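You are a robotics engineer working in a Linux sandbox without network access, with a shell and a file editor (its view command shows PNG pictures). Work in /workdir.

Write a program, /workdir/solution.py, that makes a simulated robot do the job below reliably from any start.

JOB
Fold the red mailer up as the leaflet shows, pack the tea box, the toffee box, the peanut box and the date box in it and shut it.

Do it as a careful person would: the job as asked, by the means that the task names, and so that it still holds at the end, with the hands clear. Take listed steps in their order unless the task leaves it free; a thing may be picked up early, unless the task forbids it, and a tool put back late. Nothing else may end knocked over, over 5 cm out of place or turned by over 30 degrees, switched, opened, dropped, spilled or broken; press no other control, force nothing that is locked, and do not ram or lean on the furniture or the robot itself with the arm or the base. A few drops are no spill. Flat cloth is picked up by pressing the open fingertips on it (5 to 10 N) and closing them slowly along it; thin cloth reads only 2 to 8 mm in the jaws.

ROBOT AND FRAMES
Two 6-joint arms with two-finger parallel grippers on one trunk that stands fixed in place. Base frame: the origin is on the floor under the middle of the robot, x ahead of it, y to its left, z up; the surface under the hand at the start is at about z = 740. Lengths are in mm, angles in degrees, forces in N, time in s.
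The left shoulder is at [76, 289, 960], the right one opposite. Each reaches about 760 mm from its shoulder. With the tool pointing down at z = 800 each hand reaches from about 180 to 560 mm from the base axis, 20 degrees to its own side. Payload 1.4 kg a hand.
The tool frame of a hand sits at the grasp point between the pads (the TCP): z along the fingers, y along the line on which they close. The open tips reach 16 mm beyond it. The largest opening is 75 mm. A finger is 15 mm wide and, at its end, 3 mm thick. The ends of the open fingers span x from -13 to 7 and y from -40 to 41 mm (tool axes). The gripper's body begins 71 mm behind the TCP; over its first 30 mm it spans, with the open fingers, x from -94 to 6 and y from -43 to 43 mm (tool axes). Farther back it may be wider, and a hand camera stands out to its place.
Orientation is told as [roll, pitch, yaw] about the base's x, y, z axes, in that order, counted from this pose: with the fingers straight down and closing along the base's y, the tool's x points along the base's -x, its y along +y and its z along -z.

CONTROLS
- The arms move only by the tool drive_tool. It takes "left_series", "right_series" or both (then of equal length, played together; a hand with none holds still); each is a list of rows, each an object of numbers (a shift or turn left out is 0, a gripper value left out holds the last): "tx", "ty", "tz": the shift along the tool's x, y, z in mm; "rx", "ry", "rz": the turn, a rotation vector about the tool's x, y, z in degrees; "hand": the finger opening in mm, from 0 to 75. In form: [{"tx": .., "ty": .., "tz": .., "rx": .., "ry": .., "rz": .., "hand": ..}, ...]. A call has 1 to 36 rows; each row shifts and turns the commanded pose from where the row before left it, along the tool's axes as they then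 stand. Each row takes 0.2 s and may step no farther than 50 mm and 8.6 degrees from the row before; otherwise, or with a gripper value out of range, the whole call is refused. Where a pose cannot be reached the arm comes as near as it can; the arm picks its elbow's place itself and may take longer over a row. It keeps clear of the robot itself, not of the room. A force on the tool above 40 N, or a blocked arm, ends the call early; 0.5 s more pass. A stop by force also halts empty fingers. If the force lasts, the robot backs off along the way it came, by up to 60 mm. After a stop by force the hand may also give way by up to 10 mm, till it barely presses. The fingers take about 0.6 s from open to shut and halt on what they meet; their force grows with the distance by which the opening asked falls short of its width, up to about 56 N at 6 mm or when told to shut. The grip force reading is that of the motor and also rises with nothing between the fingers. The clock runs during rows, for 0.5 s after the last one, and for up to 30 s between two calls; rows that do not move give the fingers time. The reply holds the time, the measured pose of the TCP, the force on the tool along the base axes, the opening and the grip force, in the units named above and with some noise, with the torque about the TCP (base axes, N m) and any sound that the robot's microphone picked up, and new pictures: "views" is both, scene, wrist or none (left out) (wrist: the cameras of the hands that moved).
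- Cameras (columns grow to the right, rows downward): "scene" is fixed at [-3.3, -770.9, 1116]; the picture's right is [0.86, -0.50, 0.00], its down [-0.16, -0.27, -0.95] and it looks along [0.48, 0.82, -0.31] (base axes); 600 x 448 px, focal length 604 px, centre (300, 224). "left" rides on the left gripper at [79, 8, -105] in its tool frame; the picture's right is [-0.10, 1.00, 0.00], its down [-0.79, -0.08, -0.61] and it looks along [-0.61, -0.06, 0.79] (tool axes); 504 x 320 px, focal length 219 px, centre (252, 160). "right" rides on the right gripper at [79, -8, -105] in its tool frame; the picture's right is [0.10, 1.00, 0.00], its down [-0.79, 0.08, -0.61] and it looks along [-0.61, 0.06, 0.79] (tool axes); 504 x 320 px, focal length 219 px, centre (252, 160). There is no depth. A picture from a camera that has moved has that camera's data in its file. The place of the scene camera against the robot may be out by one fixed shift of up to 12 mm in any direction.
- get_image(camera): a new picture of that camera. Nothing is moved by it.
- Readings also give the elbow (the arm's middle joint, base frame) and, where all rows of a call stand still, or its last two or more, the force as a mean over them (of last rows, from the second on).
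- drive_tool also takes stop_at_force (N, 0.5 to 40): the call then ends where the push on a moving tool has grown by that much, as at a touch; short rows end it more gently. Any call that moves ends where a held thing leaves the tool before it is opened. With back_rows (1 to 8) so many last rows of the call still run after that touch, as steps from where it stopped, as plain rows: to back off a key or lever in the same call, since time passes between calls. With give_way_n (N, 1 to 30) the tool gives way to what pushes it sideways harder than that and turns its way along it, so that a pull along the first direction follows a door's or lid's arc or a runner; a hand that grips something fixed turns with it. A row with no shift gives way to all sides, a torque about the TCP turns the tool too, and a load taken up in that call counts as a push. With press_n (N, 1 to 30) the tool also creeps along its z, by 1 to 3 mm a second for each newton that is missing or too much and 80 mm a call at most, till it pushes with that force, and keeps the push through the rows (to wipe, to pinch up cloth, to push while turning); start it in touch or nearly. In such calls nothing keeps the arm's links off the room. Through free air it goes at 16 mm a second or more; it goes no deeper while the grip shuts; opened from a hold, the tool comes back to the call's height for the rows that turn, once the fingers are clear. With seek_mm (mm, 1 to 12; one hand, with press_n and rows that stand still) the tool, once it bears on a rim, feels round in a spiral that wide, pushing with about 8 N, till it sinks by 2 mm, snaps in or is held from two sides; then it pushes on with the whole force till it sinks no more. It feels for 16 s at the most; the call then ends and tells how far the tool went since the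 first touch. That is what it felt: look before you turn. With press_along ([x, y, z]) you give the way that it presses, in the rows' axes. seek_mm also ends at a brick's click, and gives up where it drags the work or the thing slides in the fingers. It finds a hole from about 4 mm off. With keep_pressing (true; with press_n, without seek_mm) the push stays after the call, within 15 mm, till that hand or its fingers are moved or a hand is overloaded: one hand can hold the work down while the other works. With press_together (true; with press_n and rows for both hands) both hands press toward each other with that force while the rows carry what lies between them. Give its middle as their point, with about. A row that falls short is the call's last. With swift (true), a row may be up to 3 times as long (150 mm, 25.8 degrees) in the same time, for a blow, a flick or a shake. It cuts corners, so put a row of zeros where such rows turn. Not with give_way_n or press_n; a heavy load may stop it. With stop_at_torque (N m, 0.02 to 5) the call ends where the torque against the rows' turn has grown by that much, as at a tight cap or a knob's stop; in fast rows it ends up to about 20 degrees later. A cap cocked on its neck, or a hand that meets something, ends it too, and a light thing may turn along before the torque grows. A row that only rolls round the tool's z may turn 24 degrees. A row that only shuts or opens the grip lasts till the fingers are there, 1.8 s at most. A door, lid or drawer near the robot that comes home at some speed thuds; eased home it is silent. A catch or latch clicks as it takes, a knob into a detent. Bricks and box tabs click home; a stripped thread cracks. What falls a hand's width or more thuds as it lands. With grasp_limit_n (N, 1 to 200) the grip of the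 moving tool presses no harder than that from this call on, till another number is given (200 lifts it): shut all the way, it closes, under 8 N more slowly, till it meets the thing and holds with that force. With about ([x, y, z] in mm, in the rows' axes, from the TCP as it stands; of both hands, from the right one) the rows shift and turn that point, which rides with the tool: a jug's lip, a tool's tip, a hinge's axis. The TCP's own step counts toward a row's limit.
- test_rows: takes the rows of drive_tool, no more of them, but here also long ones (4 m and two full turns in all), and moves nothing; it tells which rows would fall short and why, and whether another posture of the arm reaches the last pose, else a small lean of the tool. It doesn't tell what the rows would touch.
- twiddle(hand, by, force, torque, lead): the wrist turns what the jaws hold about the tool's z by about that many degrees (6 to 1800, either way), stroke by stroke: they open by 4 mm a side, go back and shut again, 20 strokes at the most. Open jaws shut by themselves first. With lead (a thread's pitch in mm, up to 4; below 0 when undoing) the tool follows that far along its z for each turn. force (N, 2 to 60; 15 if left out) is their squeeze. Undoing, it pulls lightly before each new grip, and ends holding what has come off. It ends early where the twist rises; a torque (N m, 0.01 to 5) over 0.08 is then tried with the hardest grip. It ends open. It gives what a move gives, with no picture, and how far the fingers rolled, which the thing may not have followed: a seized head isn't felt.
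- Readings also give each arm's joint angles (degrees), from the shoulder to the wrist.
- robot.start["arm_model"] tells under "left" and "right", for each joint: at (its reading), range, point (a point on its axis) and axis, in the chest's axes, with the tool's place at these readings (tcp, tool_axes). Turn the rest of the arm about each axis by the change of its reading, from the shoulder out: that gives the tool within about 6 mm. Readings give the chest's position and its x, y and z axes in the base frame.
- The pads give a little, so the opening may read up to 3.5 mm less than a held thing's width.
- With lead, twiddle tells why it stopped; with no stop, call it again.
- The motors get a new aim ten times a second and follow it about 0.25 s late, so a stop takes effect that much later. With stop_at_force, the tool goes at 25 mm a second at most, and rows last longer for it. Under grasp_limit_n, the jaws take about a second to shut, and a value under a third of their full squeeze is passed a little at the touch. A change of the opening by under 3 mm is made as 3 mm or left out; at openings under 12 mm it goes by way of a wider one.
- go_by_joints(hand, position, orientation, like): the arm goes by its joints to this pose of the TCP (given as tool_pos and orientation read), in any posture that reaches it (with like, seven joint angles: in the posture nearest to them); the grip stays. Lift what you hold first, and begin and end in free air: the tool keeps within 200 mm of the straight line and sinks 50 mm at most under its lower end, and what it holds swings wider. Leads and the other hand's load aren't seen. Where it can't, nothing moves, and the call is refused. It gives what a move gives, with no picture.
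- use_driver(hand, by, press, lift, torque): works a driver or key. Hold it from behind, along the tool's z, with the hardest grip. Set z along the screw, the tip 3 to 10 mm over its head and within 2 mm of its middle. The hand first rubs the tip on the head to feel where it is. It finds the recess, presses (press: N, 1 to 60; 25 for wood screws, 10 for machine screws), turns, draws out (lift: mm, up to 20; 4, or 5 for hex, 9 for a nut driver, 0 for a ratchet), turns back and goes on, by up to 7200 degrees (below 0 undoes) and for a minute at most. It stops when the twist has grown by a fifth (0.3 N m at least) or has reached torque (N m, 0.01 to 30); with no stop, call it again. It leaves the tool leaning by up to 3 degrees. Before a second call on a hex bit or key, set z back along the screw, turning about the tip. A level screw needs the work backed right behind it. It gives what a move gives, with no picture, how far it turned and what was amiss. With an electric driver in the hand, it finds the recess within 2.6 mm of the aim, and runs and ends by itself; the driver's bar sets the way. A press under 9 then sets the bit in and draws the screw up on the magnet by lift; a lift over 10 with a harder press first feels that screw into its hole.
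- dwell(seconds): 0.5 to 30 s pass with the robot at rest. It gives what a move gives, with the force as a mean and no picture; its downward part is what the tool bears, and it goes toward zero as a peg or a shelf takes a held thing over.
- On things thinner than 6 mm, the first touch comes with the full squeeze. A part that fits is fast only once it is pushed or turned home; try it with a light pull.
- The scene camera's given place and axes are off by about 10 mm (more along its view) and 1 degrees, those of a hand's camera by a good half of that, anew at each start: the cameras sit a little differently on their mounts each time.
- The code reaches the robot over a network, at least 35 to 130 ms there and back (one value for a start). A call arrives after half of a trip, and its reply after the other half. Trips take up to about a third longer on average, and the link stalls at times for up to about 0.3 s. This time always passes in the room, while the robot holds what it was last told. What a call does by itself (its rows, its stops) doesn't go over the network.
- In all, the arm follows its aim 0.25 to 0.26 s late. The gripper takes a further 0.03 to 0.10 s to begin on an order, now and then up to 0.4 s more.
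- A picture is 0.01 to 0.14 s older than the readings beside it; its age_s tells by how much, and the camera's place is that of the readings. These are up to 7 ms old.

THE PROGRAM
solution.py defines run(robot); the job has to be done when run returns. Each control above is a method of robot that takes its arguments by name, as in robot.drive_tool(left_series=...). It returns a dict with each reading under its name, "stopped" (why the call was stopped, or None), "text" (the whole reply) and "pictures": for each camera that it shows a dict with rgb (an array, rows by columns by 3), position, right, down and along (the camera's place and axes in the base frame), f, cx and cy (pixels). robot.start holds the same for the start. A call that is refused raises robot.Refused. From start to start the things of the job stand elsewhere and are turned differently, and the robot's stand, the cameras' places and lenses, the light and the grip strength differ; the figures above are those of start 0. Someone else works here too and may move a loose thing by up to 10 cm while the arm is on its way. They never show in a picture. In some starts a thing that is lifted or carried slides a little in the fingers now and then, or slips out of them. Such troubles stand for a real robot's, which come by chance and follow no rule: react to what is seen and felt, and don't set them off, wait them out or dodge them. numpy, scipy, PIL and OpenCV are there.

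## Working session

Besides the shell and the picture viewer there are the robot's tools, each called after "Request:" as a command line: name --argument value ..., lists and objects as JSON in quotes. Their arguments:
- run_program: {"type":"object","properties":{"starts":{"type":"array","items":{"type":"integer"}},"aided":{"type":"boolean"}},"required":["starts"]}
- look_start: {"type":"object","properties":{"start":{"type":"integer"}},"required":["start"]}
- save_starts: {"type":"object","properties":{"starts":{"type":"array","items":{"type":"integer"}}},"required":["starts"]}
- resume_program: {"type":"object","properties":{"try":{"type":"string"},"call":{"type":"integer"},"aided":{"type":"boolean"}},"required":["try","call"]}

Start 0 reads:
clock: 0.0
left_tool_pos: [320.1, 93.1, 953.0]
left_orientation: [0.8, 0.3, -0.2]
left_wrist_force: [-0.7, 0.0, -0.5]
left_torque: [0.01, -0.01, 0.0]
left_opening: 75.0
left_grip_force: 0.1
left_joint angles: [34.5, 22.0, 0.0, 84.5, 74.2, 90.5, 34.3]
left_elbow: [157.9, 233.0, 1204.9]
right_tool_pos: [306.4, -132.1, 1009.2]
right_orientation: [0.4, -0.1, 0.0]
right_wrist_force: [0.7, 0.8, -0.2]
right_torque: [0.03, -0.01, 0.01]
right_opening: 75.0
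right_grip_force: 0.1
right_joint angles: [29.9, 14.2, 0.0, 82.0, 83.6, 89.7, 29.9]
right_elbow: [133.0, -257.9, 1215.9]
chest position: [-0.0, 0.1, 960.0]
chest axes: [[1.0, -0.0005, 0.0], [0.0005, 1.0, 0.0], [0.0, 0.0, 1.0]]
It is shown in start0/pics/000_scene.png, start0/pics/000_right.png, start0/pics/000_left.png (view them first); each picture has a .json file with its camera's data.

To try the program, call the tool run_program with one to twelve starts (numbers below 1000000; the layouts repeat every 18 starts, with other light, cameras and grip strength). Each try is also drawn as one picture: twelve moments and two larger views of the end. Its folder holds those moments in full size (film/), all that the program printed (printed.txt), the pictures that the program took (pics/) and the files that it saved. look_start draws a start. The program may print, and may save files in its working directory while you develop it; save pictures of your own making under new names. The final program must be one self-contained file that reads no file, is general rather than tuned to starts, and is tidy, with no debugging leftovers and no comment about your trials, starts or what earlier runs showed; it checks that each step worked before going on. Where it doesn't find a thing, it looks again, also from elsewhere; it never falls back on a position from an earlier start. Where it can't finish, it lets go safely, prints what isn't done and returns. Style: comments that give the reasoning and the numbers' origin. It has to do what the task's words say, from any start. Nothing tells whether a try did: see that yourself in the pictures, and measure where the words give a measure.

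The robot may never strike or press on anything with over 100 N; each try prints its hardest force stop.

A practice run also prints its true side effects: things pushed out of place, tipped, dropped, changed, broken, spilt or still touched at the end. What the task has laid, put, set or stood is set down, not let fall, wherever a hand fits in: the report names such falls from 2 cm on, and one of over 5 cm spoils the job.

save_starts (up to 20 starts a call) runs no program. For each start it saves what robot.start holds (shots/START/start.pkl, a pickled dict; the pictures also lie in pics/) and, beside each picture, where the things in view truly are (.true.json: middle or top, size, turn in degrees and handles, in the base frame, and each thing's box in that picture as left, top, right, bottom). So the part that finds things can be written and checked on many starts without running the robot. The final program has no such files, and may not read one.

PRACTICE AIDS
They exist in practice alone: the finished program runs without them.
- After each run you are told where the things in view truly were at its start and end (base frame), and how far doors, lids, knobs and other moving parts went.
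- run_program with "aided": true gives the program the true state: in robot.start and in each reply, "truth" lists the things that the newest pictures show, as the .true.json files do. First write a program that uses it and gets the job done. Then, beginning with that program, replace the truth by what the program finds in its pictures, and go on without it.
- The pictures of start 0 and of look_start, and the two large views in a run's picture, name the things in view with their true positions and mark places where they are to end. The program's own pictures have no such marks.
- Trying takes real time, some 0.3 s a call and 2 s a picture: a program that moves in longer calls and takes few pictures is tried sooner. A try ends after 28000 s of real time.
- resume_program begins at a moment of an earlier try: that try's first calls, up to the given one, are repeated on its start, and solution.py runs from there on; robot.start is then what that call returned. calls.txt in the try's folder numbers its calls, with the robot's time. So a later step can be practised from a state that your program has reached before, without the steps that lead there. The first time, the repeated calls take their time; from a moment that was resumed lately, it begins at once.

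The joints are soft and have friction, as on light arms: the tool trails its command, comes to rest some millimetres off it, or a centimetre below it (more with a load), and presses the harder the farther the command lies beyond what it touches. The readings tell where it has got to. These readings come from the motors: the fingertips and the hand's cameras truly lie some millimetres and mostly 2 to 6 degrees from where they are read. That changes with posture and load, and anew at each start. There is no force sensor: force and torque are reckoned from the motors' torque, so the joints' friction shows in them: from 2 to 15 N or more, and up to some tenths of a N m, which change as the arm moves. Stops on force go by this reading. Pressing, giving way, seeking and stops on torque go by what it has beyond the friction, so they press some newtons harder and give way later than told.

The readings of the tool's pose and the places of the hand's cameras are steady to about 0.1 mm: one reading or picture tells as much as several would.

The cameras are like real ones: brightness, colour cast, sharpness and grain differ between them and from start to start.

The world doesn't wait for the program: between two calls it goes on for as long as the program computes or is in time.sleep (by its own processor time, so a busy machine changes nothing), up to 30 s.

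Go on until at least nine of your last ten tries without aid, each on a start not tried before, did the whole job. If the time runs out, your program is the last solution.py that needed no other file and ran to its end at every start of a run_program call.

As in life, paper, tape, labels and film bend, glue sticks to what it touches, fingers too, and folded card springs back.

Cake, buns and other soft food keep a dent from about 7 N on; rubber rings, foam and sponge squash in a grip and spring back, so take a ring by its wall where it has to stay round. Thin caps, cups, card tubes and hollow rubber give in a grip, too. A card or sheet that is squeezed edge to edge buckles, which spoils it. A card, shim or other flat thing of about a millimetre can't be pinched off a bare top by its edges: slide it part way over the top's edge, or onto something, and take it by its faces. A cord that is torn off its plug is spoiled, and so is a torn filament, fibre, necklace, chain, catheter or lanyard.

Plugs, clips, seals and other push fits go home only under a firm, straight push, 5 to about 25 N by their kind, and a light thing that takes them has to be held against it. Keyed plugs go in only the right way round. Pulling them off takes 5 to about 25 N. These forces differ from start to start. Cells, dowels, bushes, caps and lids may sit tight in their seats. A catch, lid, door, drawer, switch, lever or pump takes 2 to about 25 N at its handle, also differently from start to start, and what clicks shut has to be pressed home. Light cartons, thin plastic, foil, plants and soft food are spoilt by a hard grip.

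```bash
cd /workdir; ls -laR . | head -50; cat start0/pics/*.json; nproc; free -g
```

```text
.:
total 16
drwxr-xr-x  4 agent agent 4096 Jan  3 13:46 .
drwxr-xr-x 22 root  root  4096 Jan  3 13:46 ..
drwxr-xr-x  2 agent agent 4096 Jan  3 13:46 pics
drwxr-xr-x  3 agent agent 4096 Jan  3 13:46 start0

./pics:
total 8
drwxr-xr-x 2 agent agent 4096 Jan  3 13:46 .
drwxr-xr-x 4 agent agent 4096 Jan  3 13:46 ..

./start0:
total 12
drwxr-xr-x 3 agent agent 4096 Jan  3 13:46 .
drwxr-xr-x 4 agent agent 4096 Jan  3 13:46 ..
drwxr-xr-x 2 agent agent 4096 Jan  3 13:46 pics

./start0/pics:
total 836
drwxr-xr-x 2 agent agent   4096 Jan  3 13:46 .
drwxr-xr-x 3 agent agent   4096 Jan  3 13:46 ..
-rw-r--r-- 1 agent agent    194 Jan  1  1970 000_left.json
-rw-r--r-- 1 agent agent 232586 Jan  1  1970 000_left.png
-rw-r--r-- 1 agent agent    197 Jan  1  1970 000_right.json
-rw-r--r-- 1 agent agent 237586 Jan  1  1970 000_right.png
-rw-r--r-- 1 agent agent    196 Jan  1  1970 000_scene.json
-rw-r--r-- 1 agent agent 358570 Jan  1  1970 000_scene.png
{"position": [241.0, 99.2, 1056.9], "right": [0.101, 0.9948, 0.0138], "down": [0.7883, -0.0885, 0.6089], "along": [0.607, -0.0505, -0.7932], "f": 218.6, "cx": 252.0, "cy": 160.0, "age_s": 0.021}{"position": [227.5, -140.8, 1113.7], "right": [-0.0981, 0.9951, 0.0074], "down": [0.7841, 0.0728, 0.6163], "along": [0.6128, 0.0662, -0.7874], "f": 218.6, "cx": 252.0, "cy": 160.0, "age_s": 0.029}{"position": [-3.3, -770.9, 1116.0], "right": [0.8634, -0.5045, 0.0], "down": [-0.1587, -0.2716, -0.9492], "along": [0.4789, 0.8196, -0.3146], "f": 603.5, "cx": 300.0, "cy": 224.0, "age_s": 0.074}2
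               total        used        free      shared  buff/cache   available
Mem:               3           0           3           0           0           3
Swap:              0           0           0
```

View /workdir/start0/pics/000_scene.png

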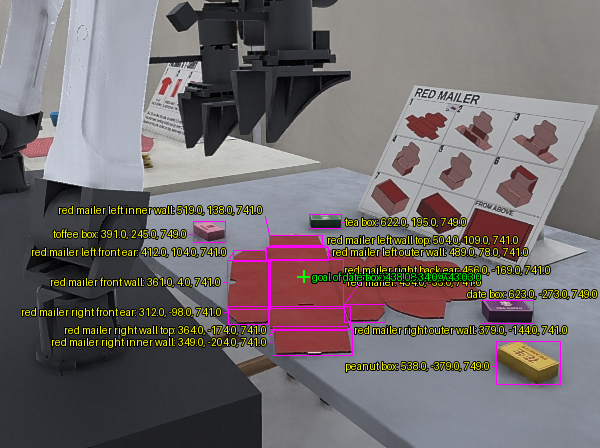

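View /workdir/start0/pics/000_right.png

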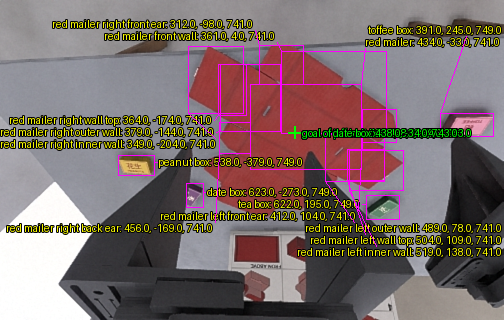

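View /workdir/start0/pics/000_left.png

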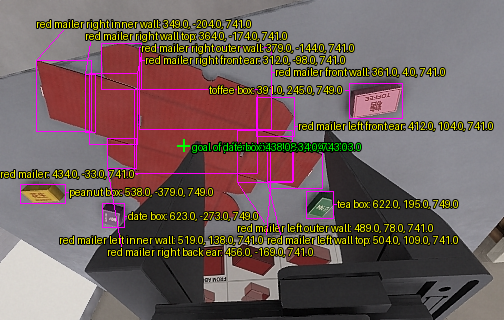

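Request:
save_starts --starts '[0,1,2,3,4,5,6,7,8,9,10,11,12,13,14,15,16,17]'

```text
shots/0: start.pkl, pics/000_scene.true.json, pics/000_right.true.json, pics/000_left.true.json
shots/1: start.pkl, pics/000_scene.true.json, pics/000_right.true.json, pics/000_left.true.json
shots/2: start.pkl, pics/000_scene.true.json, pics/000_right.true.json, pics/000_left.true.json
shots/3: start.pkl, pics/000_scene.true.json, pics/000_right.true.json, pics/000_left.true.json
shots/4: start.pkl, pics/000_scene.true.json, pics/000_right.true.json, pics/000_left.true.json
shots/5: start.pkl, pics/000_scene.true.json, pics/000_right.true.json, pics/000_left.true.json
shots/6: start.pkl, pics/000_scene.true.json, pics/000_right.true.json, pics/000_left.true.json
shots/7: start.pkl, pics/000_scene.true.json, pics/000_right.true.json, pics/000_left.true.json
shots/8: start.pkl, pics/000_scene.true.json, pics/000_right.true.json, pics/000_left.true.json
shots/9: start.pkl, pics/000_scene.true.json, pics/000_right.true.json, pics/000_left.true.json
shots/10: start.pkl, pics/000_scene.true.json, pics/000_right.true.json, pics/000_left.true.json
shots/11: start.pkl, pics/000_scene.true.json, pics/000_right.true.json, pics/000_left.true.json
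shots/12: start.pkl, pics/000_scene.true.json, pics/000_right.true.json, pics/000_left.true.json
shots/13: start.pkl, pics/000_scene.true.json, pics/000_right.true.json, pics/000_left.true.json
shots/14: start.pkl, pics/000_scene.true.json, pics/000_right.true.json, pics/000_left.true.json
shots/15: start.pkl, pics/000_scene.true.json, pics/000_right.true.json, pics/000_left.true.json
shots/16: start.pkl, pics/000_scene.true.json, pics/000_right.true.json, pics/000_left.true.json
shots/17: start.pkl, pics/000_scene.true.json, pics/000_right.true.json, pics/000_left.true.json
```

```bash
cd /workdir; ls shots/0 shots/0/pics; cat shots/0/pics/000_scene.true.json; echo; python3 -c "
import pickle
s=pickle.load(open('shots/0/start.pkl','rb'))
for k,v in s.items():
    if k!='pictures': print(k,':',v)
print({k:list(v.keys()) for k,v in s['pictures'].items()})
"; python3 --version; pip list 2>/dev/null
```

```text
shots/0:
pics
start.pkl

shots/0/pics:
000_left.json
000_left.png
000_left.true.json
000_right.json
000_right.png
000_right.true.json
000_scene.json
000_scene.png
000_scene.true.json
{"time_s": 0.0, "things": [{"name": "red mailer", "centre": [434.0, -33.0, 741.0], "size": [186.0, 103.0, 3.0], "yaw": -116.0, "tilt": 0, "foot_top_z": [740.0, 743.0], "box": [268, 259, 343, 308]}, {"name": "tea box", "centre": [622.0, 195.0, 749.0], "size": [60.0, 36.0, 18.0], "yaw": 154.0, "tilt": 0, "foot_top_z": [740.0, 758.0], "box": [309, 214, 341, 228]}, {"name": "red mailer inside", "top": [438.0, -34.0, 743.0], "size": [142.0, 76.0], "yaw": -116.0}, {"name": "toffee box", "centre": [391.0, 245.0, 749.0], "size": [60.0, 36.0, 18.0], "yaw": -84.0, "tilt": 0, "foot_top_z": [740.0, 758.0], "box": [193, 221, 225, 242]}, {"name": "peanut box", "centre": [538.0, -379.0, 749.0], "size":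 [60.0, 36.0, 18.0], "yaw": 90.0, "tilt": 0, "foot_top_z": [740.0, 758.0], "box": [496, 341, 560, 384]}, {"name": "date box", "centre": [623.0, -273.0, 749.0], "size": [60.0, 36.0, 18.0], "yaw": -30.0, "tilt": 0, "foot_top_z": [740.0, 758.0], "box": [481, 300, 533, 323]}, {"name": "red mailer front wall", "centre": [361.0, 4.0, 741.0], "moves": "turns", "axis": [0.44, 0.9, 0.0], "pivot": [388.0, -10.0, 741.0], "now": 0.0, "shut_open": [90.0, 0.0], "box": [227, 260, 270, 309]}, {"name": "red mailer left front ear", "centre": [412.0, 104.0, 741.0], "handles": [[423.0, 117.0, 741.0]], "moves": "turns", "axis": [0.9, -0.44, 0.0], "pivot": [400.0, 85.0, 741.0], "now": -0.0, "shut_open": [90.0, 0.0], "box": [233, 250, 266, 261]}, {"name": "red mailer right front ear", "centre": [312.0, -98.0, 741.0], "handles": [[308.0, -114.0, 741.0]], "moves": "turns", "axis": [-0.9, 0.44, 0.0], "pivot": [320.0, -76.0, 741.0], "now": -0.0, "shut_open": [90.0, 0.0], "box": [228, 306, 268, 324]}, {"name": "red mailer left outer wall", "centre": [489.0, 78.0, 741.0], "moves": "turns", "axis": [0.9, -0.44, 0.0], "pivot": [476.0, 51.0, 741.0], "now": -0.0, "shut_open": [90.0, 0.0], "box": [266, 247, 328, 260]}, {"name": "red mailer right wall top", "centre": [364.0, -174.0, 741.0], "moves": "turns", "axis": [-0.9, 0.44, 0.0], "pivot": [366.0, -171.0, 741.0], "now": -0.0, "shut_open": [90.0, 0.0], "box": [273, 326, 347, 330]}, {"name": "red mailer right outer wall", "centre": [379.0, -144.0, 741.0], "moves": "turns", "axis": [-0.9, 0.44, 0.0], "pivot": [393.0, -116.0, 741.0], "now": -0.0, "shut_open": [90.0, 0.0], "box": [269, 306, 350, 329]}, {"name": "red mailer right inner wall", "centre": [349.0, -204.0, 741.0], "handles": [[339.0, -224.0, 741.0]], "moves": "turns", "axis": [-0.9, 0.44, 0.0],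 "pivot": [363.0, -177.0, 741.0], "now": -0.0, "shut_open": [90.0, 0.0], "box": [273, 329, 352, 355]}, {"name": "red mailer left wall top", "centre": [504.0, 109.0, 741.0], "moves": "turns", "axis": [0.9, -0.44, 0.0], "pivot": [503.0, 106.0, 741.0], "now": -0.0, "shut_open": [90.0, 0.0], "box": [269, 245, 323, 247]}, {"name": "red mailer left inner wall", "centre": [519.0, 138.0, 741.0], "handles": [[529.0, 158.0, 741.0]], "moves": "turns", "axis": [0.9, -0.44, 0.0], "pivot": [506.0, 112.0, 741.0], "now": -0.0, "shut_open": [90.0, 0.0], "box": [269, 235, 322, 246]}, {"name": "red mailer right back ear", "centre": [456.0, -169.0, 741.0], "handles": [[445.0, -183.0, 741.0]], "moves": "turns", "axis": [-0.9, 0.44, 0.0], "pivot": [468.0, -150.0, 741.0], "now": 0.0, "shut_open": [90.0, 0.0], "box": [344, 304, 385, 322]}]}
stopped : None
text : clock: 0.0
left_tool_pos: [320.1, 93.1, 953.0]
left_orientation: [0.8, 0.3, -0.2]
left_wrist_force: [-0.7, 0.0, -0.5]
left_torque: [0.01, -0.01, 0.0]
left_opening: 75.0
left_grip_force: 0.1
left_joint angles: [34.5, 22.0, 0.0, 84.5, 74.2, 90.5, 34.3]
left_elbow: [157.9, 233.0, 1204.9]
right_tool_pos: [306.4, -132.1, 1009.2]
right_orientation: [0.4, -0.1, 0.0]
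right_wrist_force: [0.7, 0.8, -0.2]
right_torque: [0.03, -0.01, 0.01]
right_opening: 75.0
right_grip_force: 0.1
right_joint angles: [29.9, 14.2, 0.0, 82.0, 83.6, 89.7, 29.9]
right_elbow: [133.0, -257.9, 1215.9]
chest position: [-0.0, 0.1, 960.0]
chest axes: [[1.0, -0.0005, 0.0], [0.0005, 1.0, 0.0], [0.0, 0.0, 1.0]]
clock : 0.0
left_tool_pos : [320.1, 93.1, 953.0]
left_orientation : [0.8, 0.3, -0.2]
left_wrist_force : [-0.7, 0.0, -0.5]
left_torque : [0.01, -0.01, 0.0]
left_opening : 75.0
left_grip_force : 0.1
left_joint angles : [34.5, 22.0, 0.0, 84.5, 74.2, 90.5, 34.3]
left_elbow : [157.9, 233.0, 1204.9]
right_tool_pos : [306.4, -132.1, 1009.2]
right_orientation : [0.4, -0.1, 0.0]
right_wrist_force : [0.7, 0.8, -0.2]
right_torque : [0.03, -0.01, 0.01]
right_opening : 75.0
right_grip_force : 0.1
right_joint angles : [29.9, 14.2, 0.0, 82.0, 83.6, 89.7, 29.9]
right_elbow : [133.0, -257.9, 1215.9]
chest position : [-0.0, 0.1, 960.0]
chest axes : [[1.0, -0.0005, 0.0], [0.0005, 1.0, 0.0], [0.0, 0.0, 1.0]]
arm_model : {'left': {'at': [34.47, 22.0, 0.0, 84.48, 74.21, 90.49, 34.29], 'range': [[-148.0, 173.0], [-88.0, 118.0], [0.0, 0.0], [2.0, 175.0], [-88.0, 88.0], [2.0, 178.0], [-118.0, 118.0]], 'point': [[60.0, 300.0, -40.9], [76.5, 288.7, 0.0], [76.5, 288.7, 0.0], [158.0, 232.7, 244.8], [365.7, 90.1, 232.8], [397.6, 68.2, 158.3], [364.8, 91.1, 123.5]], 'axis': [[0.0, 0.0, -1.0], [0.566, 0.8244, 0.0], [0.0, 0.0, 0.0], [0.566, 0.8244, 0.0], [0.566, 0.8244, 0.0], [0.8244, -0.566, -0.012], [0.0051, -0.0138, 0.9999]], 'slides': [False, False, False, False, False, False, False], 'tcp': [320.2, 93.0, -7.2], 'tool_axes': [[-1.0, 0.0033, 0.0052], [0.0033, 0.9999, 0.0138], [-0.0051, 0.0138, -0.9999]]}, 'right': {'at': [29.9, 14.15, 0.0, 81.99, 83.55, 89.68, 29.87], 'range': [[-148.0, 173.0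], [-88.0, 118.0], [0.0, 0.0], [2.0, 175.0], [-88.0, 88.0], [2.0, 178.0], [-118.0, 118.0]], 'point': [[60.0, -300.0, -40.9], [77.3, -290.0, 0.0], [77.3, -290.0, 0.0], [133.3, -257.8, 256.0], [350.0, -133.2, 289.5], [384.6, -113.3, 215.7], [350.4, -132.8, 180.2]], 'axis': [[0.0, 0.0, 1.0], [-0.4985, 0.8669, 0.0], [0.0, 0.0, 0.0], [-0.4985, 0.8669, 0.0], [-0.4985, 0.8669, 0.0], [-0.8669, -0.4985, -0.0054], [0.0019, 0.0075, -1.0]], 'slides': [False, False, False, False, False, False, False], 'tcp': [306.7, -131.8, 49.1], 'tool_axes': [[-1.0, -0.0005, -0.0019], [-0.0005, 1.0, 0.0075], [0.0019, 0.0075, -1.0]]}}
{'scene': ['position', 'right', 'down', 'along', 'f', 'cx', 'cy', 'age_s', 'rgb'], 'right': ['position', 'right', 'down', 'along', 'f', 'cx', 'cy', 'age_s', 'rgb'], 'left': ['position', 'right', 'down', 'along', 'f', 'cx', 'cy', 'age_s', 'rgb']}
Python 3.13.15
```

```bash
cd /workdir; python3 -c "
import json,glob
for s in range(18):
    seen={}
    for c in ['scene','left','right']:
        for t in json.load(open(f'shots/{s}/pics/000_{c}.true.json'))['things']:
            seen[t['name']]=t
    print('---',s)
    for n,t in seen.items():
        if 'moves' not in t: print('  ',n,t.get('centre',t.get('top')),t['size'],t['yaw'])
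"
python3 -c "
import json
seen={}
for s in [0]:
  for c in ['scene','left','right']:
    for t in json.load(open(f'shots/{s}/pics/000_{c}.true.json'))['things']:
        seen[t['name']]=t
for t in seen.values(): print(t)
"; python3 -c "import cv2,scipy,numpy;print(cv2.__version__,scipy.__version__,numpy.__version__)"; python3 -c "import matplotlib" ; python3 -c "import mujoco"; which gcc g++
```

```text
--- 0
   red mailer [434.0, -33.0, 741.0] [186.0, 103.0, 3.0] -116.0
   tea box [622.0, 195.0, 749.0] [60.0, 36.0, 18.0] 154.0
   red mailer inside [438.0, -34.0, 743.0] [142.0, 76.0] -116.0
   toffee box [391.0, 245.0, 749.0] [60.0, 36.0, 18.0] -84.0
   peanut box [538.0, -379.0, 749.0] [60.0, 36.0, 18.0] 90.0
   date box [623.0, -273.0, 749.0] [60.0, 36.0, 18.0] -30.0
--- 1
   red mailer [469.0, 4.0, 741.0] [186.0, 103.0, 3.0] 43.0
   tea box [638.0, 319.0, 749.0] [60.0, 36.0, 18.0] -48.0
   red mailer inside [466.0, 7.0, 743.0] [142.0, 76.0] 43.0
   toffee box [456.0, 323.0, 749.0] [60.0, 36.0, 18.0] 57.0
   peanut box [606.0, -313.0, 749.0] [60.0, 36.0, 18.0] 139.0
   date box [466.0, -256.0, 749.0] [60.0, 36.0, 18.0] -109.0
--- 2
   red mailer [455.0, -42.0, 741.0] [186.0, 103.0, 3.0] -85.0
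   tea box [665.0, 293.0, 749.0] [60.0, 36.0, 18.0] 81.0
   red mailer inside [459.0, -42.0, 743.0] [142.0, 76.0] -85.0
   toffee box [482.0, 299.0, 749.0] [60.0, 36.0, 18.0] -99.0
   peanut box [557.0, -346.0, 749.0] [60.0, 36.0, 18.0] -158.0
   date box [489.0, -442.0, 749.0] [60.0, 36.0, 18.0] -46.0
--- 3
   red mailer [415.0, 22.0, 741.0] [186.0, 103.0, 3.0] -171.0
   tea box [432.0, 280.0, 749.0] [60.0, 36.0, 18.0] 134.0
   red mailer inside [416.0, 19.0, 743.0] [142.0, 76.0] -171.0
   toffee box [346.0, 187.0, 749.0] [60.0, 36.0, 18.0] -117.0
   peanut box [323.0, -317.0, 749.0] [60.0, 36.0, 18.0] 170.0
   date box [467.0, -444.0, 749.0] [60.0, 36.0, 18.0] -39.0
--- 4
   red mailer [457.0, -67.0, 741.0] [186.0, 103.0, 3.0] -80.0
   tea box [487.0, 401.0, 749.0] [60.0, 36.0, 18.0] -152.0
   red mailer inside [461.0, -67.0, 743.0] [142.0, 76.0] -80.0
   toffee box [437.0, 235.0, 749.0] [60.0, 36.0, 18.0] 126.0
   peanut box [382.0, -335.0, 749.0] [60.0, 36.0, 18.0] 51.0
   date box [505.0, -340.0, 749.0] [60.0, 36.0, 18.0] 153.0
--- 5
   red mailer [433.0, -165.0, 741.0] [186.0, 103.0, 3.0] -78.0
   tea box [563.0, 102.0, 749.0] [60.0, 36.0, 18.0] -119.0
   red mailer inside [437.0, -164.0, 743.0] [142.0, 76.0] -78.0
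   toffee box [370.0, 157.0, 749.0] [60.0, 36.0, 18.0] 107.0
   peanut box [282.0, -338.0, 749.0] [60.0, 36.0, 18.0] 83.0
   date box [369.0, -411.0, 749.0] [60.0, 36.0, 18.0] -102.0
--- 6
   red mailer [336.0, -204.0, 741.0] [186.0, 103.0, 3.0] -129.0
   tea box [510.0, 166.0, 749.0] [60.0, 36.0, 18.0] 113.0
   red mailer inside [339.0, -207.0, 743.0] [142.0, 76.0] -129.0
   toffee box [394.0, 161.0, 749.0] [60.0, 36.0, 18.0] 120.0
   peanut box [533.0, -520.0, 749.0] [60.0, 36.0, 18.0] 38.0
   date box [403.0, -528.0, 749.0] [60.0, 36.0, 18.0] -93.0
--- 7
   red mailer [462.0, -31.0, 741.0] [186.0, 103.0, 3.0] -94.0
   tea box [621.0, 284.0, 749.0] [60.0, 36.0, 18.0] 153.0
   red mailer inside [466.0, -31.0, 743.0] [142.0, 76.0] -94.0
   toffee box [595.0, 155.0, 749.0] [60.0, 36.0, 18.0] -123.0
   peanut box [649.0, -296.0, 749.0] [60.0, 36.0, 18.0] -156.0
   date box [470.0, -393.0, 749.0] [60.0, 36.0, 18.0] 5.0
--- 8
   red mailer [460.0, 101.0, 741.0] [186.0, 103.0, 3.0] 113.0
   tea box [343.0, 415.0, 749.0] [60.0, 36.0, 18.0] -173.0
   red mailer inside [456.0, 99.0, 743.0] [142.0, 76.0] 113.0
   toffee box [287.0, 275.0, 749.0] [60.0, 36.0, 18.0] -175.0
   peanut box [343.0, -175.0, 749.0] [60.0, 36.0, 18.0] -19.0
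   date box [540.0, -212.0, 749.0] [60.0, 36.0, 18.0] 86.0
--- 9
   red mailer [378.0, -16.0, 741.0] [186.0, 103.0, 3.0] -99.0
   tea box [537.0, 165.0, 749.0] [60.0, 36.0, 18.0] -163.0
   red mailer inside [382.0, -17.0, 743.0] [142.0, 76.0] -99.0
   toffee box [404.0, 340.0, 749.0] [60.0, 36.0, 18.0] 132.0
   peanut box [458.0, -345.0, 749.0] [60.0, 36.0, 18.0] -135.0
   date box [596.0, -315.0, 749.0] [60.0, 36.0, 18.0] -150.0
--- 10
   red mailer [464.0, -81.0, 741.0] [186.0, 103.0, 3.0] 134.0
   tea box [518.0, 118.0, 749.0] [60.0, 36.0, 18.0] -41.0
   red mailer inside [461.0, -84.0, 743.0] [142.0, 76.0] 134.0
   toffee box [416.0, 333.0, 749.0] [60.0, 36.0, 18.0] 175.0
   peanut box [510.0, -301.0, 749.0] [60.0, 36.0, 18.0] 158.0
   date box [419.0, -402.0, 749.0] [60.0, 36.0, 18.0] 177.0
--- 11
   red mailer [482.0, -96.0, 741.0] [186.0, 103.0, 3.0] -99.0
   tea box [613.0, 77.0, 749.0] [60.0, 36.0, 18.0] 170.0
   red mailer inside [486.0, -97.0, 743.0] [142.0, 76.0] -99.0
   toffee box [579.0, 267.0, 749.0] [60.0, 36.0, 18.0] 152.0
   peanut box [468.0, -405.0, 749.0] [60.0, 36.0, 18.0] 161.0
   date box [683.0, -311.0, 749.0] [60.0, 36.0, 18.0] -23.0
--- 12
   red mailer [471.0, -69.0, 741.0] [186.0, 103.0, 3.0] -64.0
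   tea box [452.0, 321.0, 749.0] [60.0, 36.0, 18.0] 129.0
   red mailer inside [475.0, -68.0, 743.0] [142.0, 76.0] -64.0
   toffee box [686.0, 220.0, 749.0] [60.0, 36.0, 18.0] 27.0
   peanut box [328.0, -327.0, 749.0] [60.0, 36.0, 18.0] 25.0
   date box [444.0, -396.0, 749.0] [60.0, 36.0, 18.0] 141.0
--- 13
   red mailer [404.0, 20.0, 741.0] [186.0, 103.0, 3.0] -63.0
   tea box [422.0, 319.0, 749.0] [60.0, 36.0, 18.0] -82.0
   red mailer inside [408.0, 22.0, 743.0] [142.0, 76.0] -63.0
   toffee box [558.0, 332.0, 749.0] [60.0, 36.0, 18.0] -69.0
   peanut box [356.0, -188.0, 749.0] [60.0, 36.0, 18.0] -45.0
   date box [386.0, -398.0, 749.0] [60.0, 36.0, 18.0] 111.0
--- 14
   red mailer [356.0, -9.0, 741.0] [186.0, 103.0, 3.0] -88.0
   tea box [311.0, 315.0, 749.0] [60.0, 36.0, 18.0] -131.0
   red mailer inside [360.0, -9.0, 743.0] [142.0, 76.0] -88.0
   toffee box [400.0, 381.0, 749.0] [60.0, 36.0, 18.0] -79.0
   peanut box [467.0, -283.0, 749.0] [60.0, 36.0, 18.0] -171.0
   date box [592.0, -320.0, 749.0] [60.0, 36.0, 18.0] 107.0
--- 15
   red mailer [403.0, -84.0, 741.0] [186.0, 103.0, 3.0] -141.0
   tea box [497.0, 267.0, 749.0] [60.0, 36.0, 18.0] -179.0
   red mailer inside [406.0, -87.0, 743.0] [142.0, 76.0] -141.0
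   toffee box [556.0, 178.0, 749.0] [60.0, 36.0, 18.0] 63.0
   peanut box [411.0, -455.0, 749.0] [60.0, 36.0, 18.0] -38.0
   date box [619.0, -356.0, 749.0] [60.0, 36.0, 18.0] -42.0
--- 16
   red mailer [448.0, -56.0, 741.0] [186.0, 103.0, 3.0] 69.0
   tea box [563.0, 438.0, 749.0] [60.0, 36.0, 18.0] 158.0
   red mailer inside [444.0, -55.0, 743.0] [142.0, 76.0] 69.0
   toffee box [367.0, 236.0, 749.0] [60.0, 36.0, 18.0] -69.0
   peanut box [486.0, -289.0, 749.0] [60.0, 36.0, 18.0] 75.0
   date box [584.0, -190.0, 749.0] [60.0, 36.0, 18.0] -29.0
--- 17
   red mailer [432.0, 25.0, 741.0] [186.0, 103.0, 3.0] -90.0
   tea box [442.0, 459.0, 749.0] [60.0, 36.0, 18.0] -10.0
   red mailer inside [436.0, 25.0, 743.0] [142.0, 76.0] -90.0
   toffee box [561.0, 333.0, 749.0] [60.0, 36.0, 18.0] 17.0
   peanut box [483.0, -364.0, 749.0] [60.0, 36.0, 18.0] -113.0
   date box [665.0, -302.0, 749.0] [60.0, 36.0, 18.0] 169.0
{'name': 'red mailer', 'centre': [434.0, -33.0, 741.0], 'size': [186.0, 103.0, 3.0], 'yaw': -116.0, 'tilt': 0, 'foot_top_z': [740.0, 743.0], 'box': [250, 84, 361, 169]}
{'name': 'tea box', 'centre': [622.0, 195.0, 749.0], 'size': [60.0, 36.0, 18.0], 'yaw': 154.0, 'tilt': 0, 'foot_top_z': [740.0, 758.0], 'box': [366, 195, 399, 219]}
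{'name': 'red mailer inside', 'top': [438.0, -34.0, 743.0], 'size': [142.0, 76.0], 'yaw': -116.0}
{'name': 'toffee box', 'centre': [391.0, 245.0, 749.0], 'size': [60.0, 36.0, 18.0], 'yaw': -84.0, 'tilt': 0, 'foot_top_z': [740.0, 758.0], 'box': [440, 113, 493, 136]}
{'name': 'peanut box', 'centre': [538.0, -379.0, 749.0], 'size': [60.0, 36.0, 18.0], 'yaw': 90.0, 'tilt': 0, 'foot_top_z': [740.0, 758.0], 'box': [118, 155, 154, 175]}
{'name': 'date box', 'centre': [623.0, -273.0, 749.0], 'size': [60.0, 36.0, 18.0], 'yaw': -30.0, 'tilt': 0, 'foot_top_z': [740.0, 758.0], 'box': [186, 183, 203, 207]}
{'name': 'red mailer front wall', 'centre': [361.0, 4.0, 741.0], 'moves': 'turns', 'axis': [0.44, 0.9, 0.0], 'pivot': [388.0, -10.0, 741.0], 'now': 0.0, 'shut_open': [90.0, 0.0], 'box': [281, 51, 386, 133]}
{'name': 'red mailer left front ear', 'centre': [412.0, 104.0, 741.0], 'handles': [[423.0, 117.0, 741.0]], 'moves': 'turns', 'axis': [0.9, -0.44, 0.0], 'pivot': [400.0, 85.0, 741.0], 'now': -0.0, 'shut_open': [90.0, 0.0], 'box': [362, 109, 396, 142]}
{'name': 'red mailer right front ear', 'centre': [312.0, -98.0, 741.0], 'handles': [[308.0, -114.0, 741.0]], 'moves': 'turns', 'axis': [-0.9, 0.44, 0.0], 'pivot': [320.0, -76.0, 741.0], 'now': -0.0, 'shut_open': [90.0, 0.0], 'box': [259, 45, 303, 84]}
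{'name': 'red mailer left outer wall', 'centre': [489.0, 78.0, 741.0], 'moves': 'turns', 'axis': [0.9, -0.44, 0.0], 'pivot': [476.0, 51.0, 741.0], 'now': -0.0, 'shut_open': [90.0, 0.0], 'box': [325, 134, 384, 181]}
{'name': 'red mailer right wall top', 'centre': [364.0, -174.0, 741.0], 'moves': 'turns', 'axis': [-0.9, 0.44, 0.0], 'pivot': [366.0, -171.0, 741.0], 'now': -0.0, 'shut_open': [90.0, 0.0], 'box': [218, 64, 246, 115]}
{'name': 'red mailer right outer wall', 'centre': [379.0, -144.0, 741.0], 'moves': 'turns', 'axis': [-0.9, 0.44, 0.0], 'pivot': [393.0, -116.0, 741.0], 'now': -0.0, 'shut_open': [90.0, 0.0], 'box': [220, 64, 280, 131]}
{'name': 'red mailer right inner wall', 'centre': [349.0, -204.0, 741.0], 'handles': [[339.0, -224.0, 741.0]], 'moves': 'turns', 'axis': [-0.9, 0.44, 0.0], 'pivot': [363.0, -177.0, 741.0], 'now': -0.0, 'shut_open': [90.0, 0.0], 'box': [188, 46, 243, 113]}
{'name': 'red mailer left wall top', 'centre': [504.0, 109.0, 741.0], 'moves': 'turns', 'axis': [0.9, -0.44, 0.0], 'pivot': [503.0, 106.0, 741.0], 'now': -0.0, 'shut_open': [90.0, 0.0], 'box': [347, 149, 384, 180]}
{'name': 'red mailer left inner wall', 'centre': [519.0, 138.0, 741.0], 'handles': [[529.0, 158.0, 741.0]], 'moves': 'turns', 'axis': [0.9, -0.44, 0.0], 'pivot': [506.0, 112.0, 741.0], 'now': -0.0, 'shut_open': [90.0, 0.0], 'box': [349, 150, 403, 190]}
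{'name': 'red mailer right back ear', 'centre': [456.0, -169.0, 741.0], 'handles': [[445.0, -183.0, 741.0]], 'moves': 'turns', 'axis': [-0.9, 0.44, 0.0], 'pivot': [468.0, -150.0, 741.0], 'now': 0.0, 'shut_open': [90.0, 0.0], 'box': [219, 122, 250, 153]}
4.12.0 1.16.1 2.3.5Traceback (most recent call last):
  File "<string>", line 1, in <module>
    import matplotlib
ModuleNotFoundError: No module named 'matplotlib'
which: no gcc in (/usr/local/sbin:/usr/local/bin:/usr/sbin:/usr/bin:/sbin:/bin)
which: no g++ in (/usr/local/sbin:/usr/local/bin:/usr/sbin:/usr/bin:/sbin:/bin)
```

```bash
cd /workdir; mkdir -p tmp; python3 -c "
from PIL import Image
import pickle
ims=[Image.fromarray(pickle.load(open(f'shots/{s}/start.pkl','rb'))['pictures']['scene']['rgb']) for s in range(18)]
for k in range(2):
    W=Image.new('RGB',(1800,448*3))
    for i in range(9): W.paste(ims[k*9+i],((i%3)*600,(i//3)*448))
    W.save(f'tmp/scenes{k}.png')
"
```

```text
(no output)
```

View /workdir/tmp/scenes0.png

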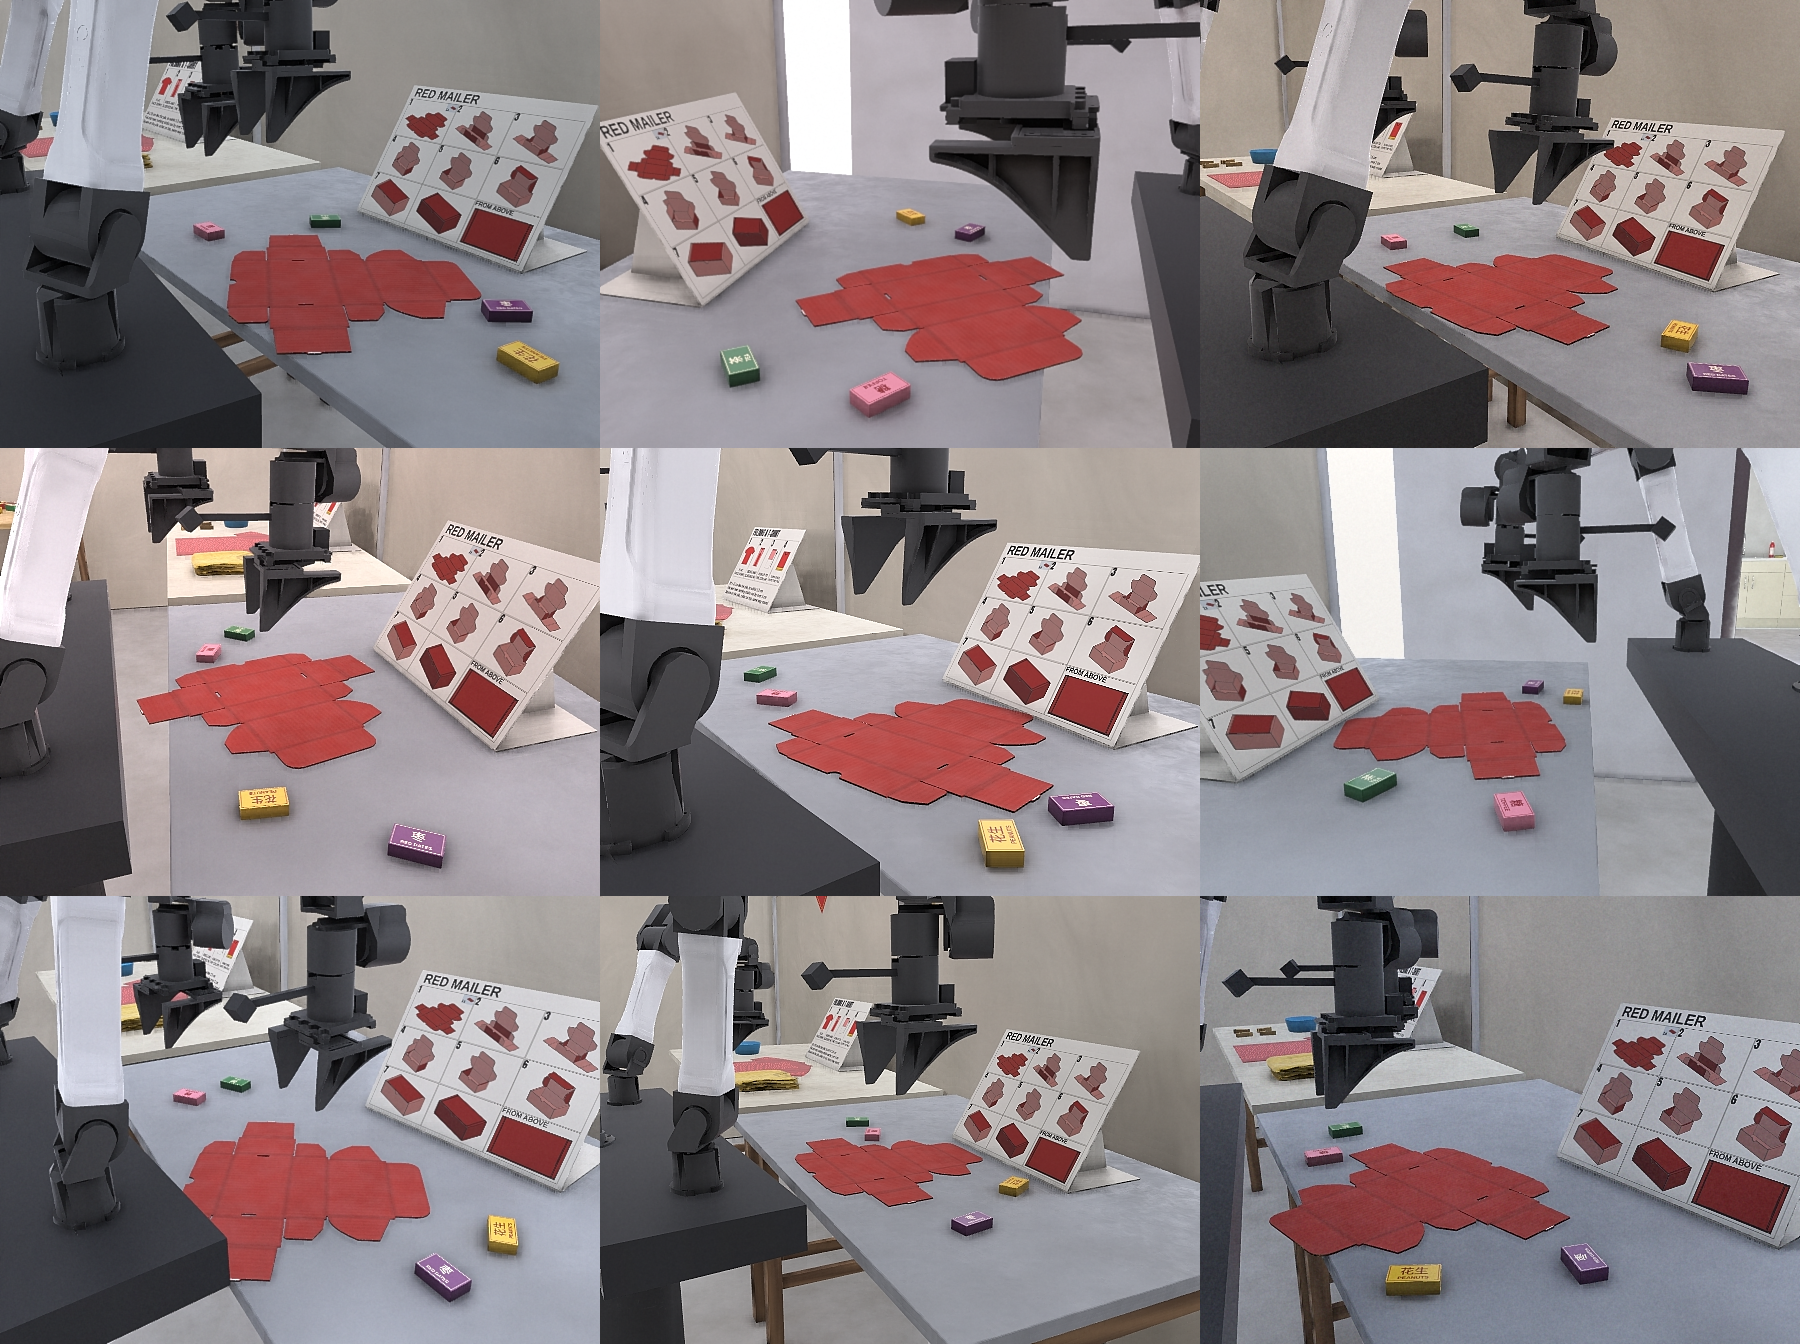

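View /workdir/tmp/scenes1.png

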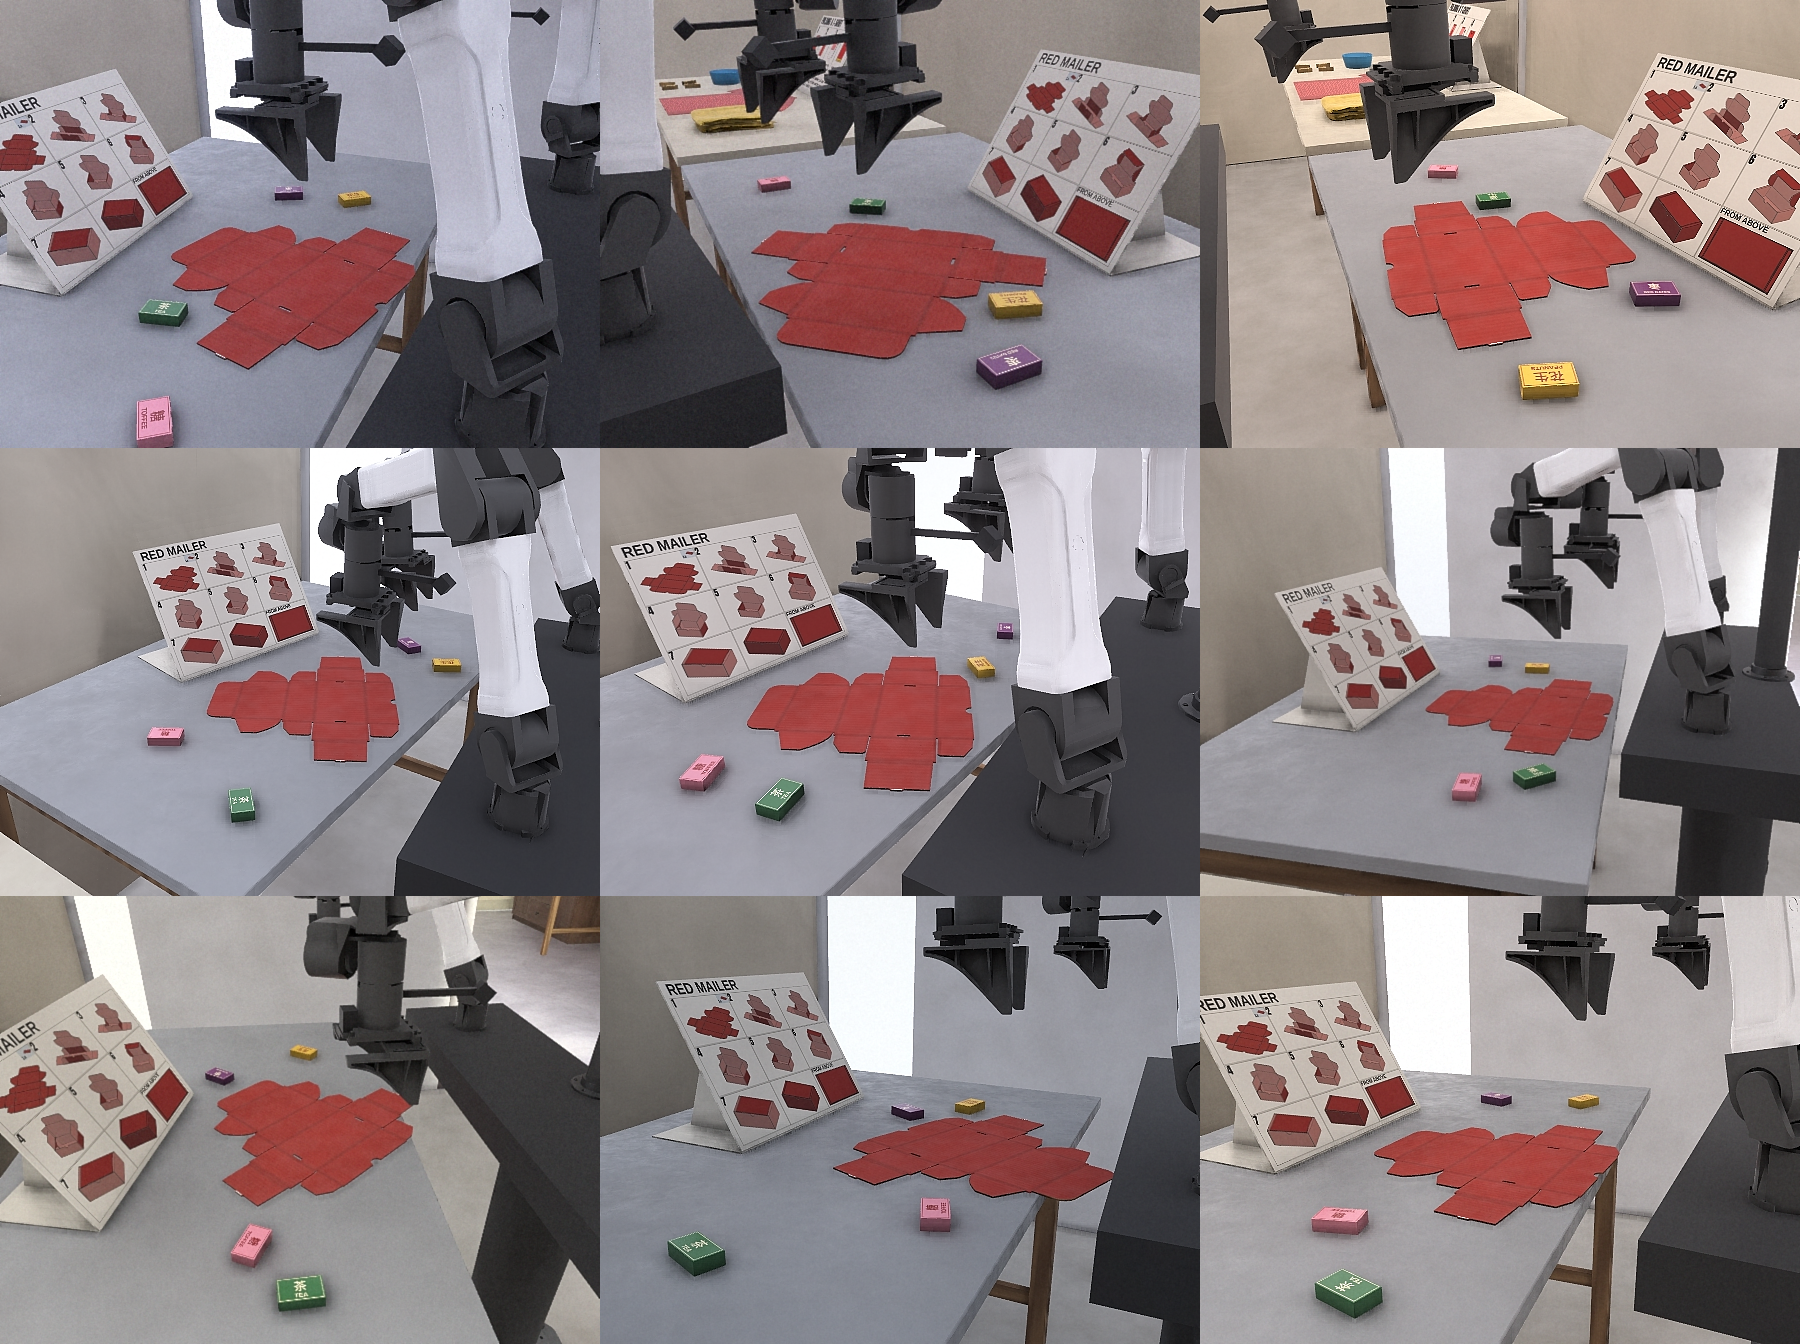

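```bash
cd /workdir; cat > tmp/leaf.py <<'E'
import pickle,cv2,numpy as np
def L(s): return pickle.load(open(f'shots/{s}/start.pkl','rb'))['pictures']['scene']['rgb']
a=L(4); src=np.float32([[405,95],[600,113],[535,298],[343,232]])
b=L(0); src2=np.float32([[413,87],[598,105],[520,272],[357,211]])
dst=np.float32([[0,0],[1200,0],[1200,950],[0,950]])
o=cv2.warpPerspective(a,cv2.getPerspectiveTransform(src,dst),(1200,950),flags=cv2.INTER_LANCZOS4)
cv2.imwrite('tmp/leaf.png',o[...,::-1])
E
python3 tmp/leaf.py
```

```text
(no output)
```

View /workdir/tmp/leaf.png

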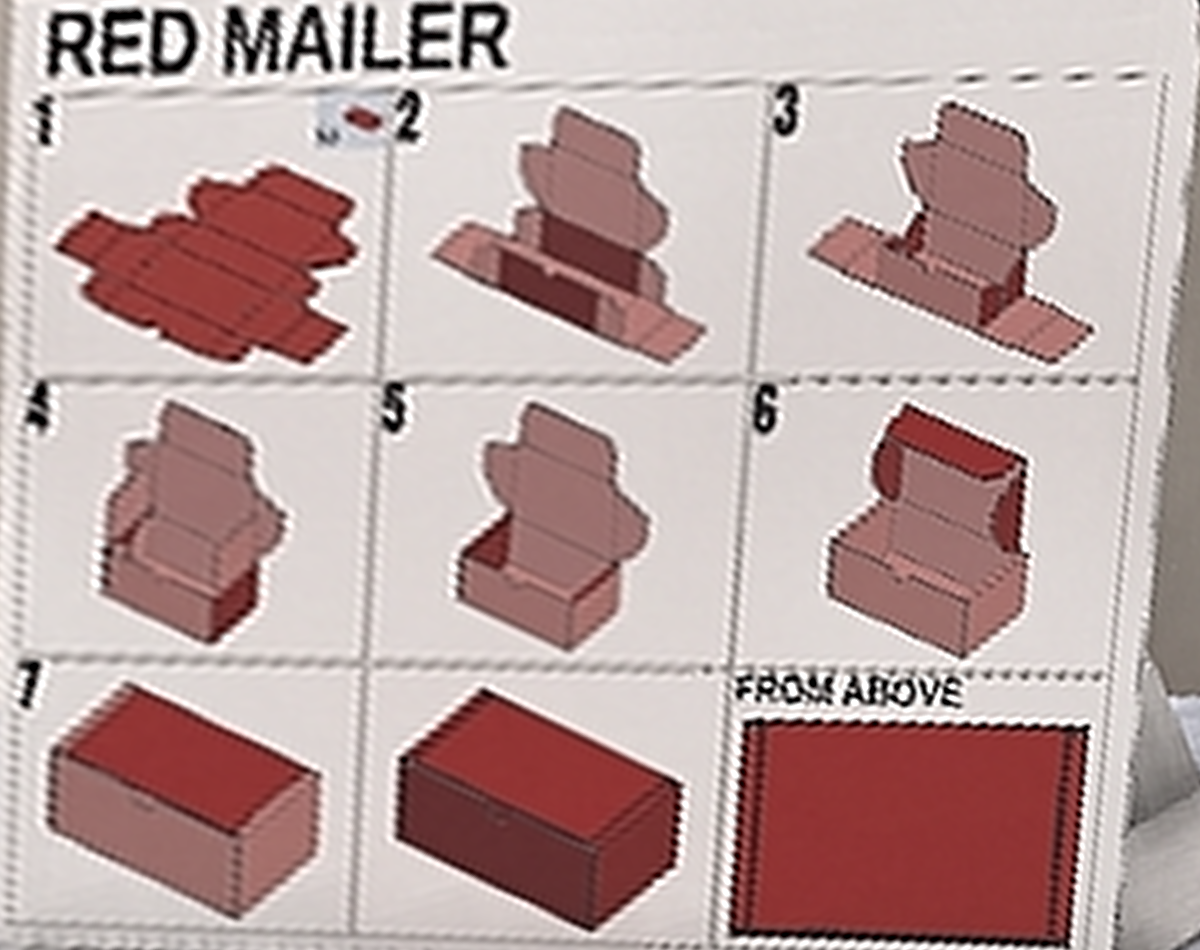

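```bash
cd /workdir; cat > solution.py <<'E'
import os, sys, pickle, time
import numpy as np
def run(robot):
    print(os.getcwd(), os.listdir('.'), __file__, os.path.exists('/workdir/shots'))
    print([m for m in dir(robot) if not m.startswith('_')])
    print(robot.start.keys())
    print(robot.start.get('truth'))
    r = robot.drive_tool(left_series=[{'tz':0}]*3)
    print(r['text']); print(r.keys())
    for i in range(3):
        r = robot.drive_tool(left_series=[{'tz':0}]*1)
        print(r['clock'], r['left_tool_pos'], r['left_orientation'])
    r = robot.drive_tool(left_series=[{'tx':-20}]*3, views='both')
    print(r['text']); print(r.keys())
    for i in range(3):
        r = robot.drive_tool(left_series=[{'tz':0}]*1)
        print(r['clock'], r['left_tool_pos'], r['left_orientation'])
    for i in range(8):
        r = robot.drive_tool(left_series=[{'tx':2}]*1)
        print(r['clock'], r['left_tool_pos'], r['left_orientation'], r['left_wrist_force'])
    r = robot.test_rows(left_series=[{'tx':-400}])
    print(r)
    r = robot.get_image(camera='left')
    print(r.keys(), r['text'])
    r = robot.dwell(seconds=1)
    print(r['text'])
E
```

```text
(no output)
```

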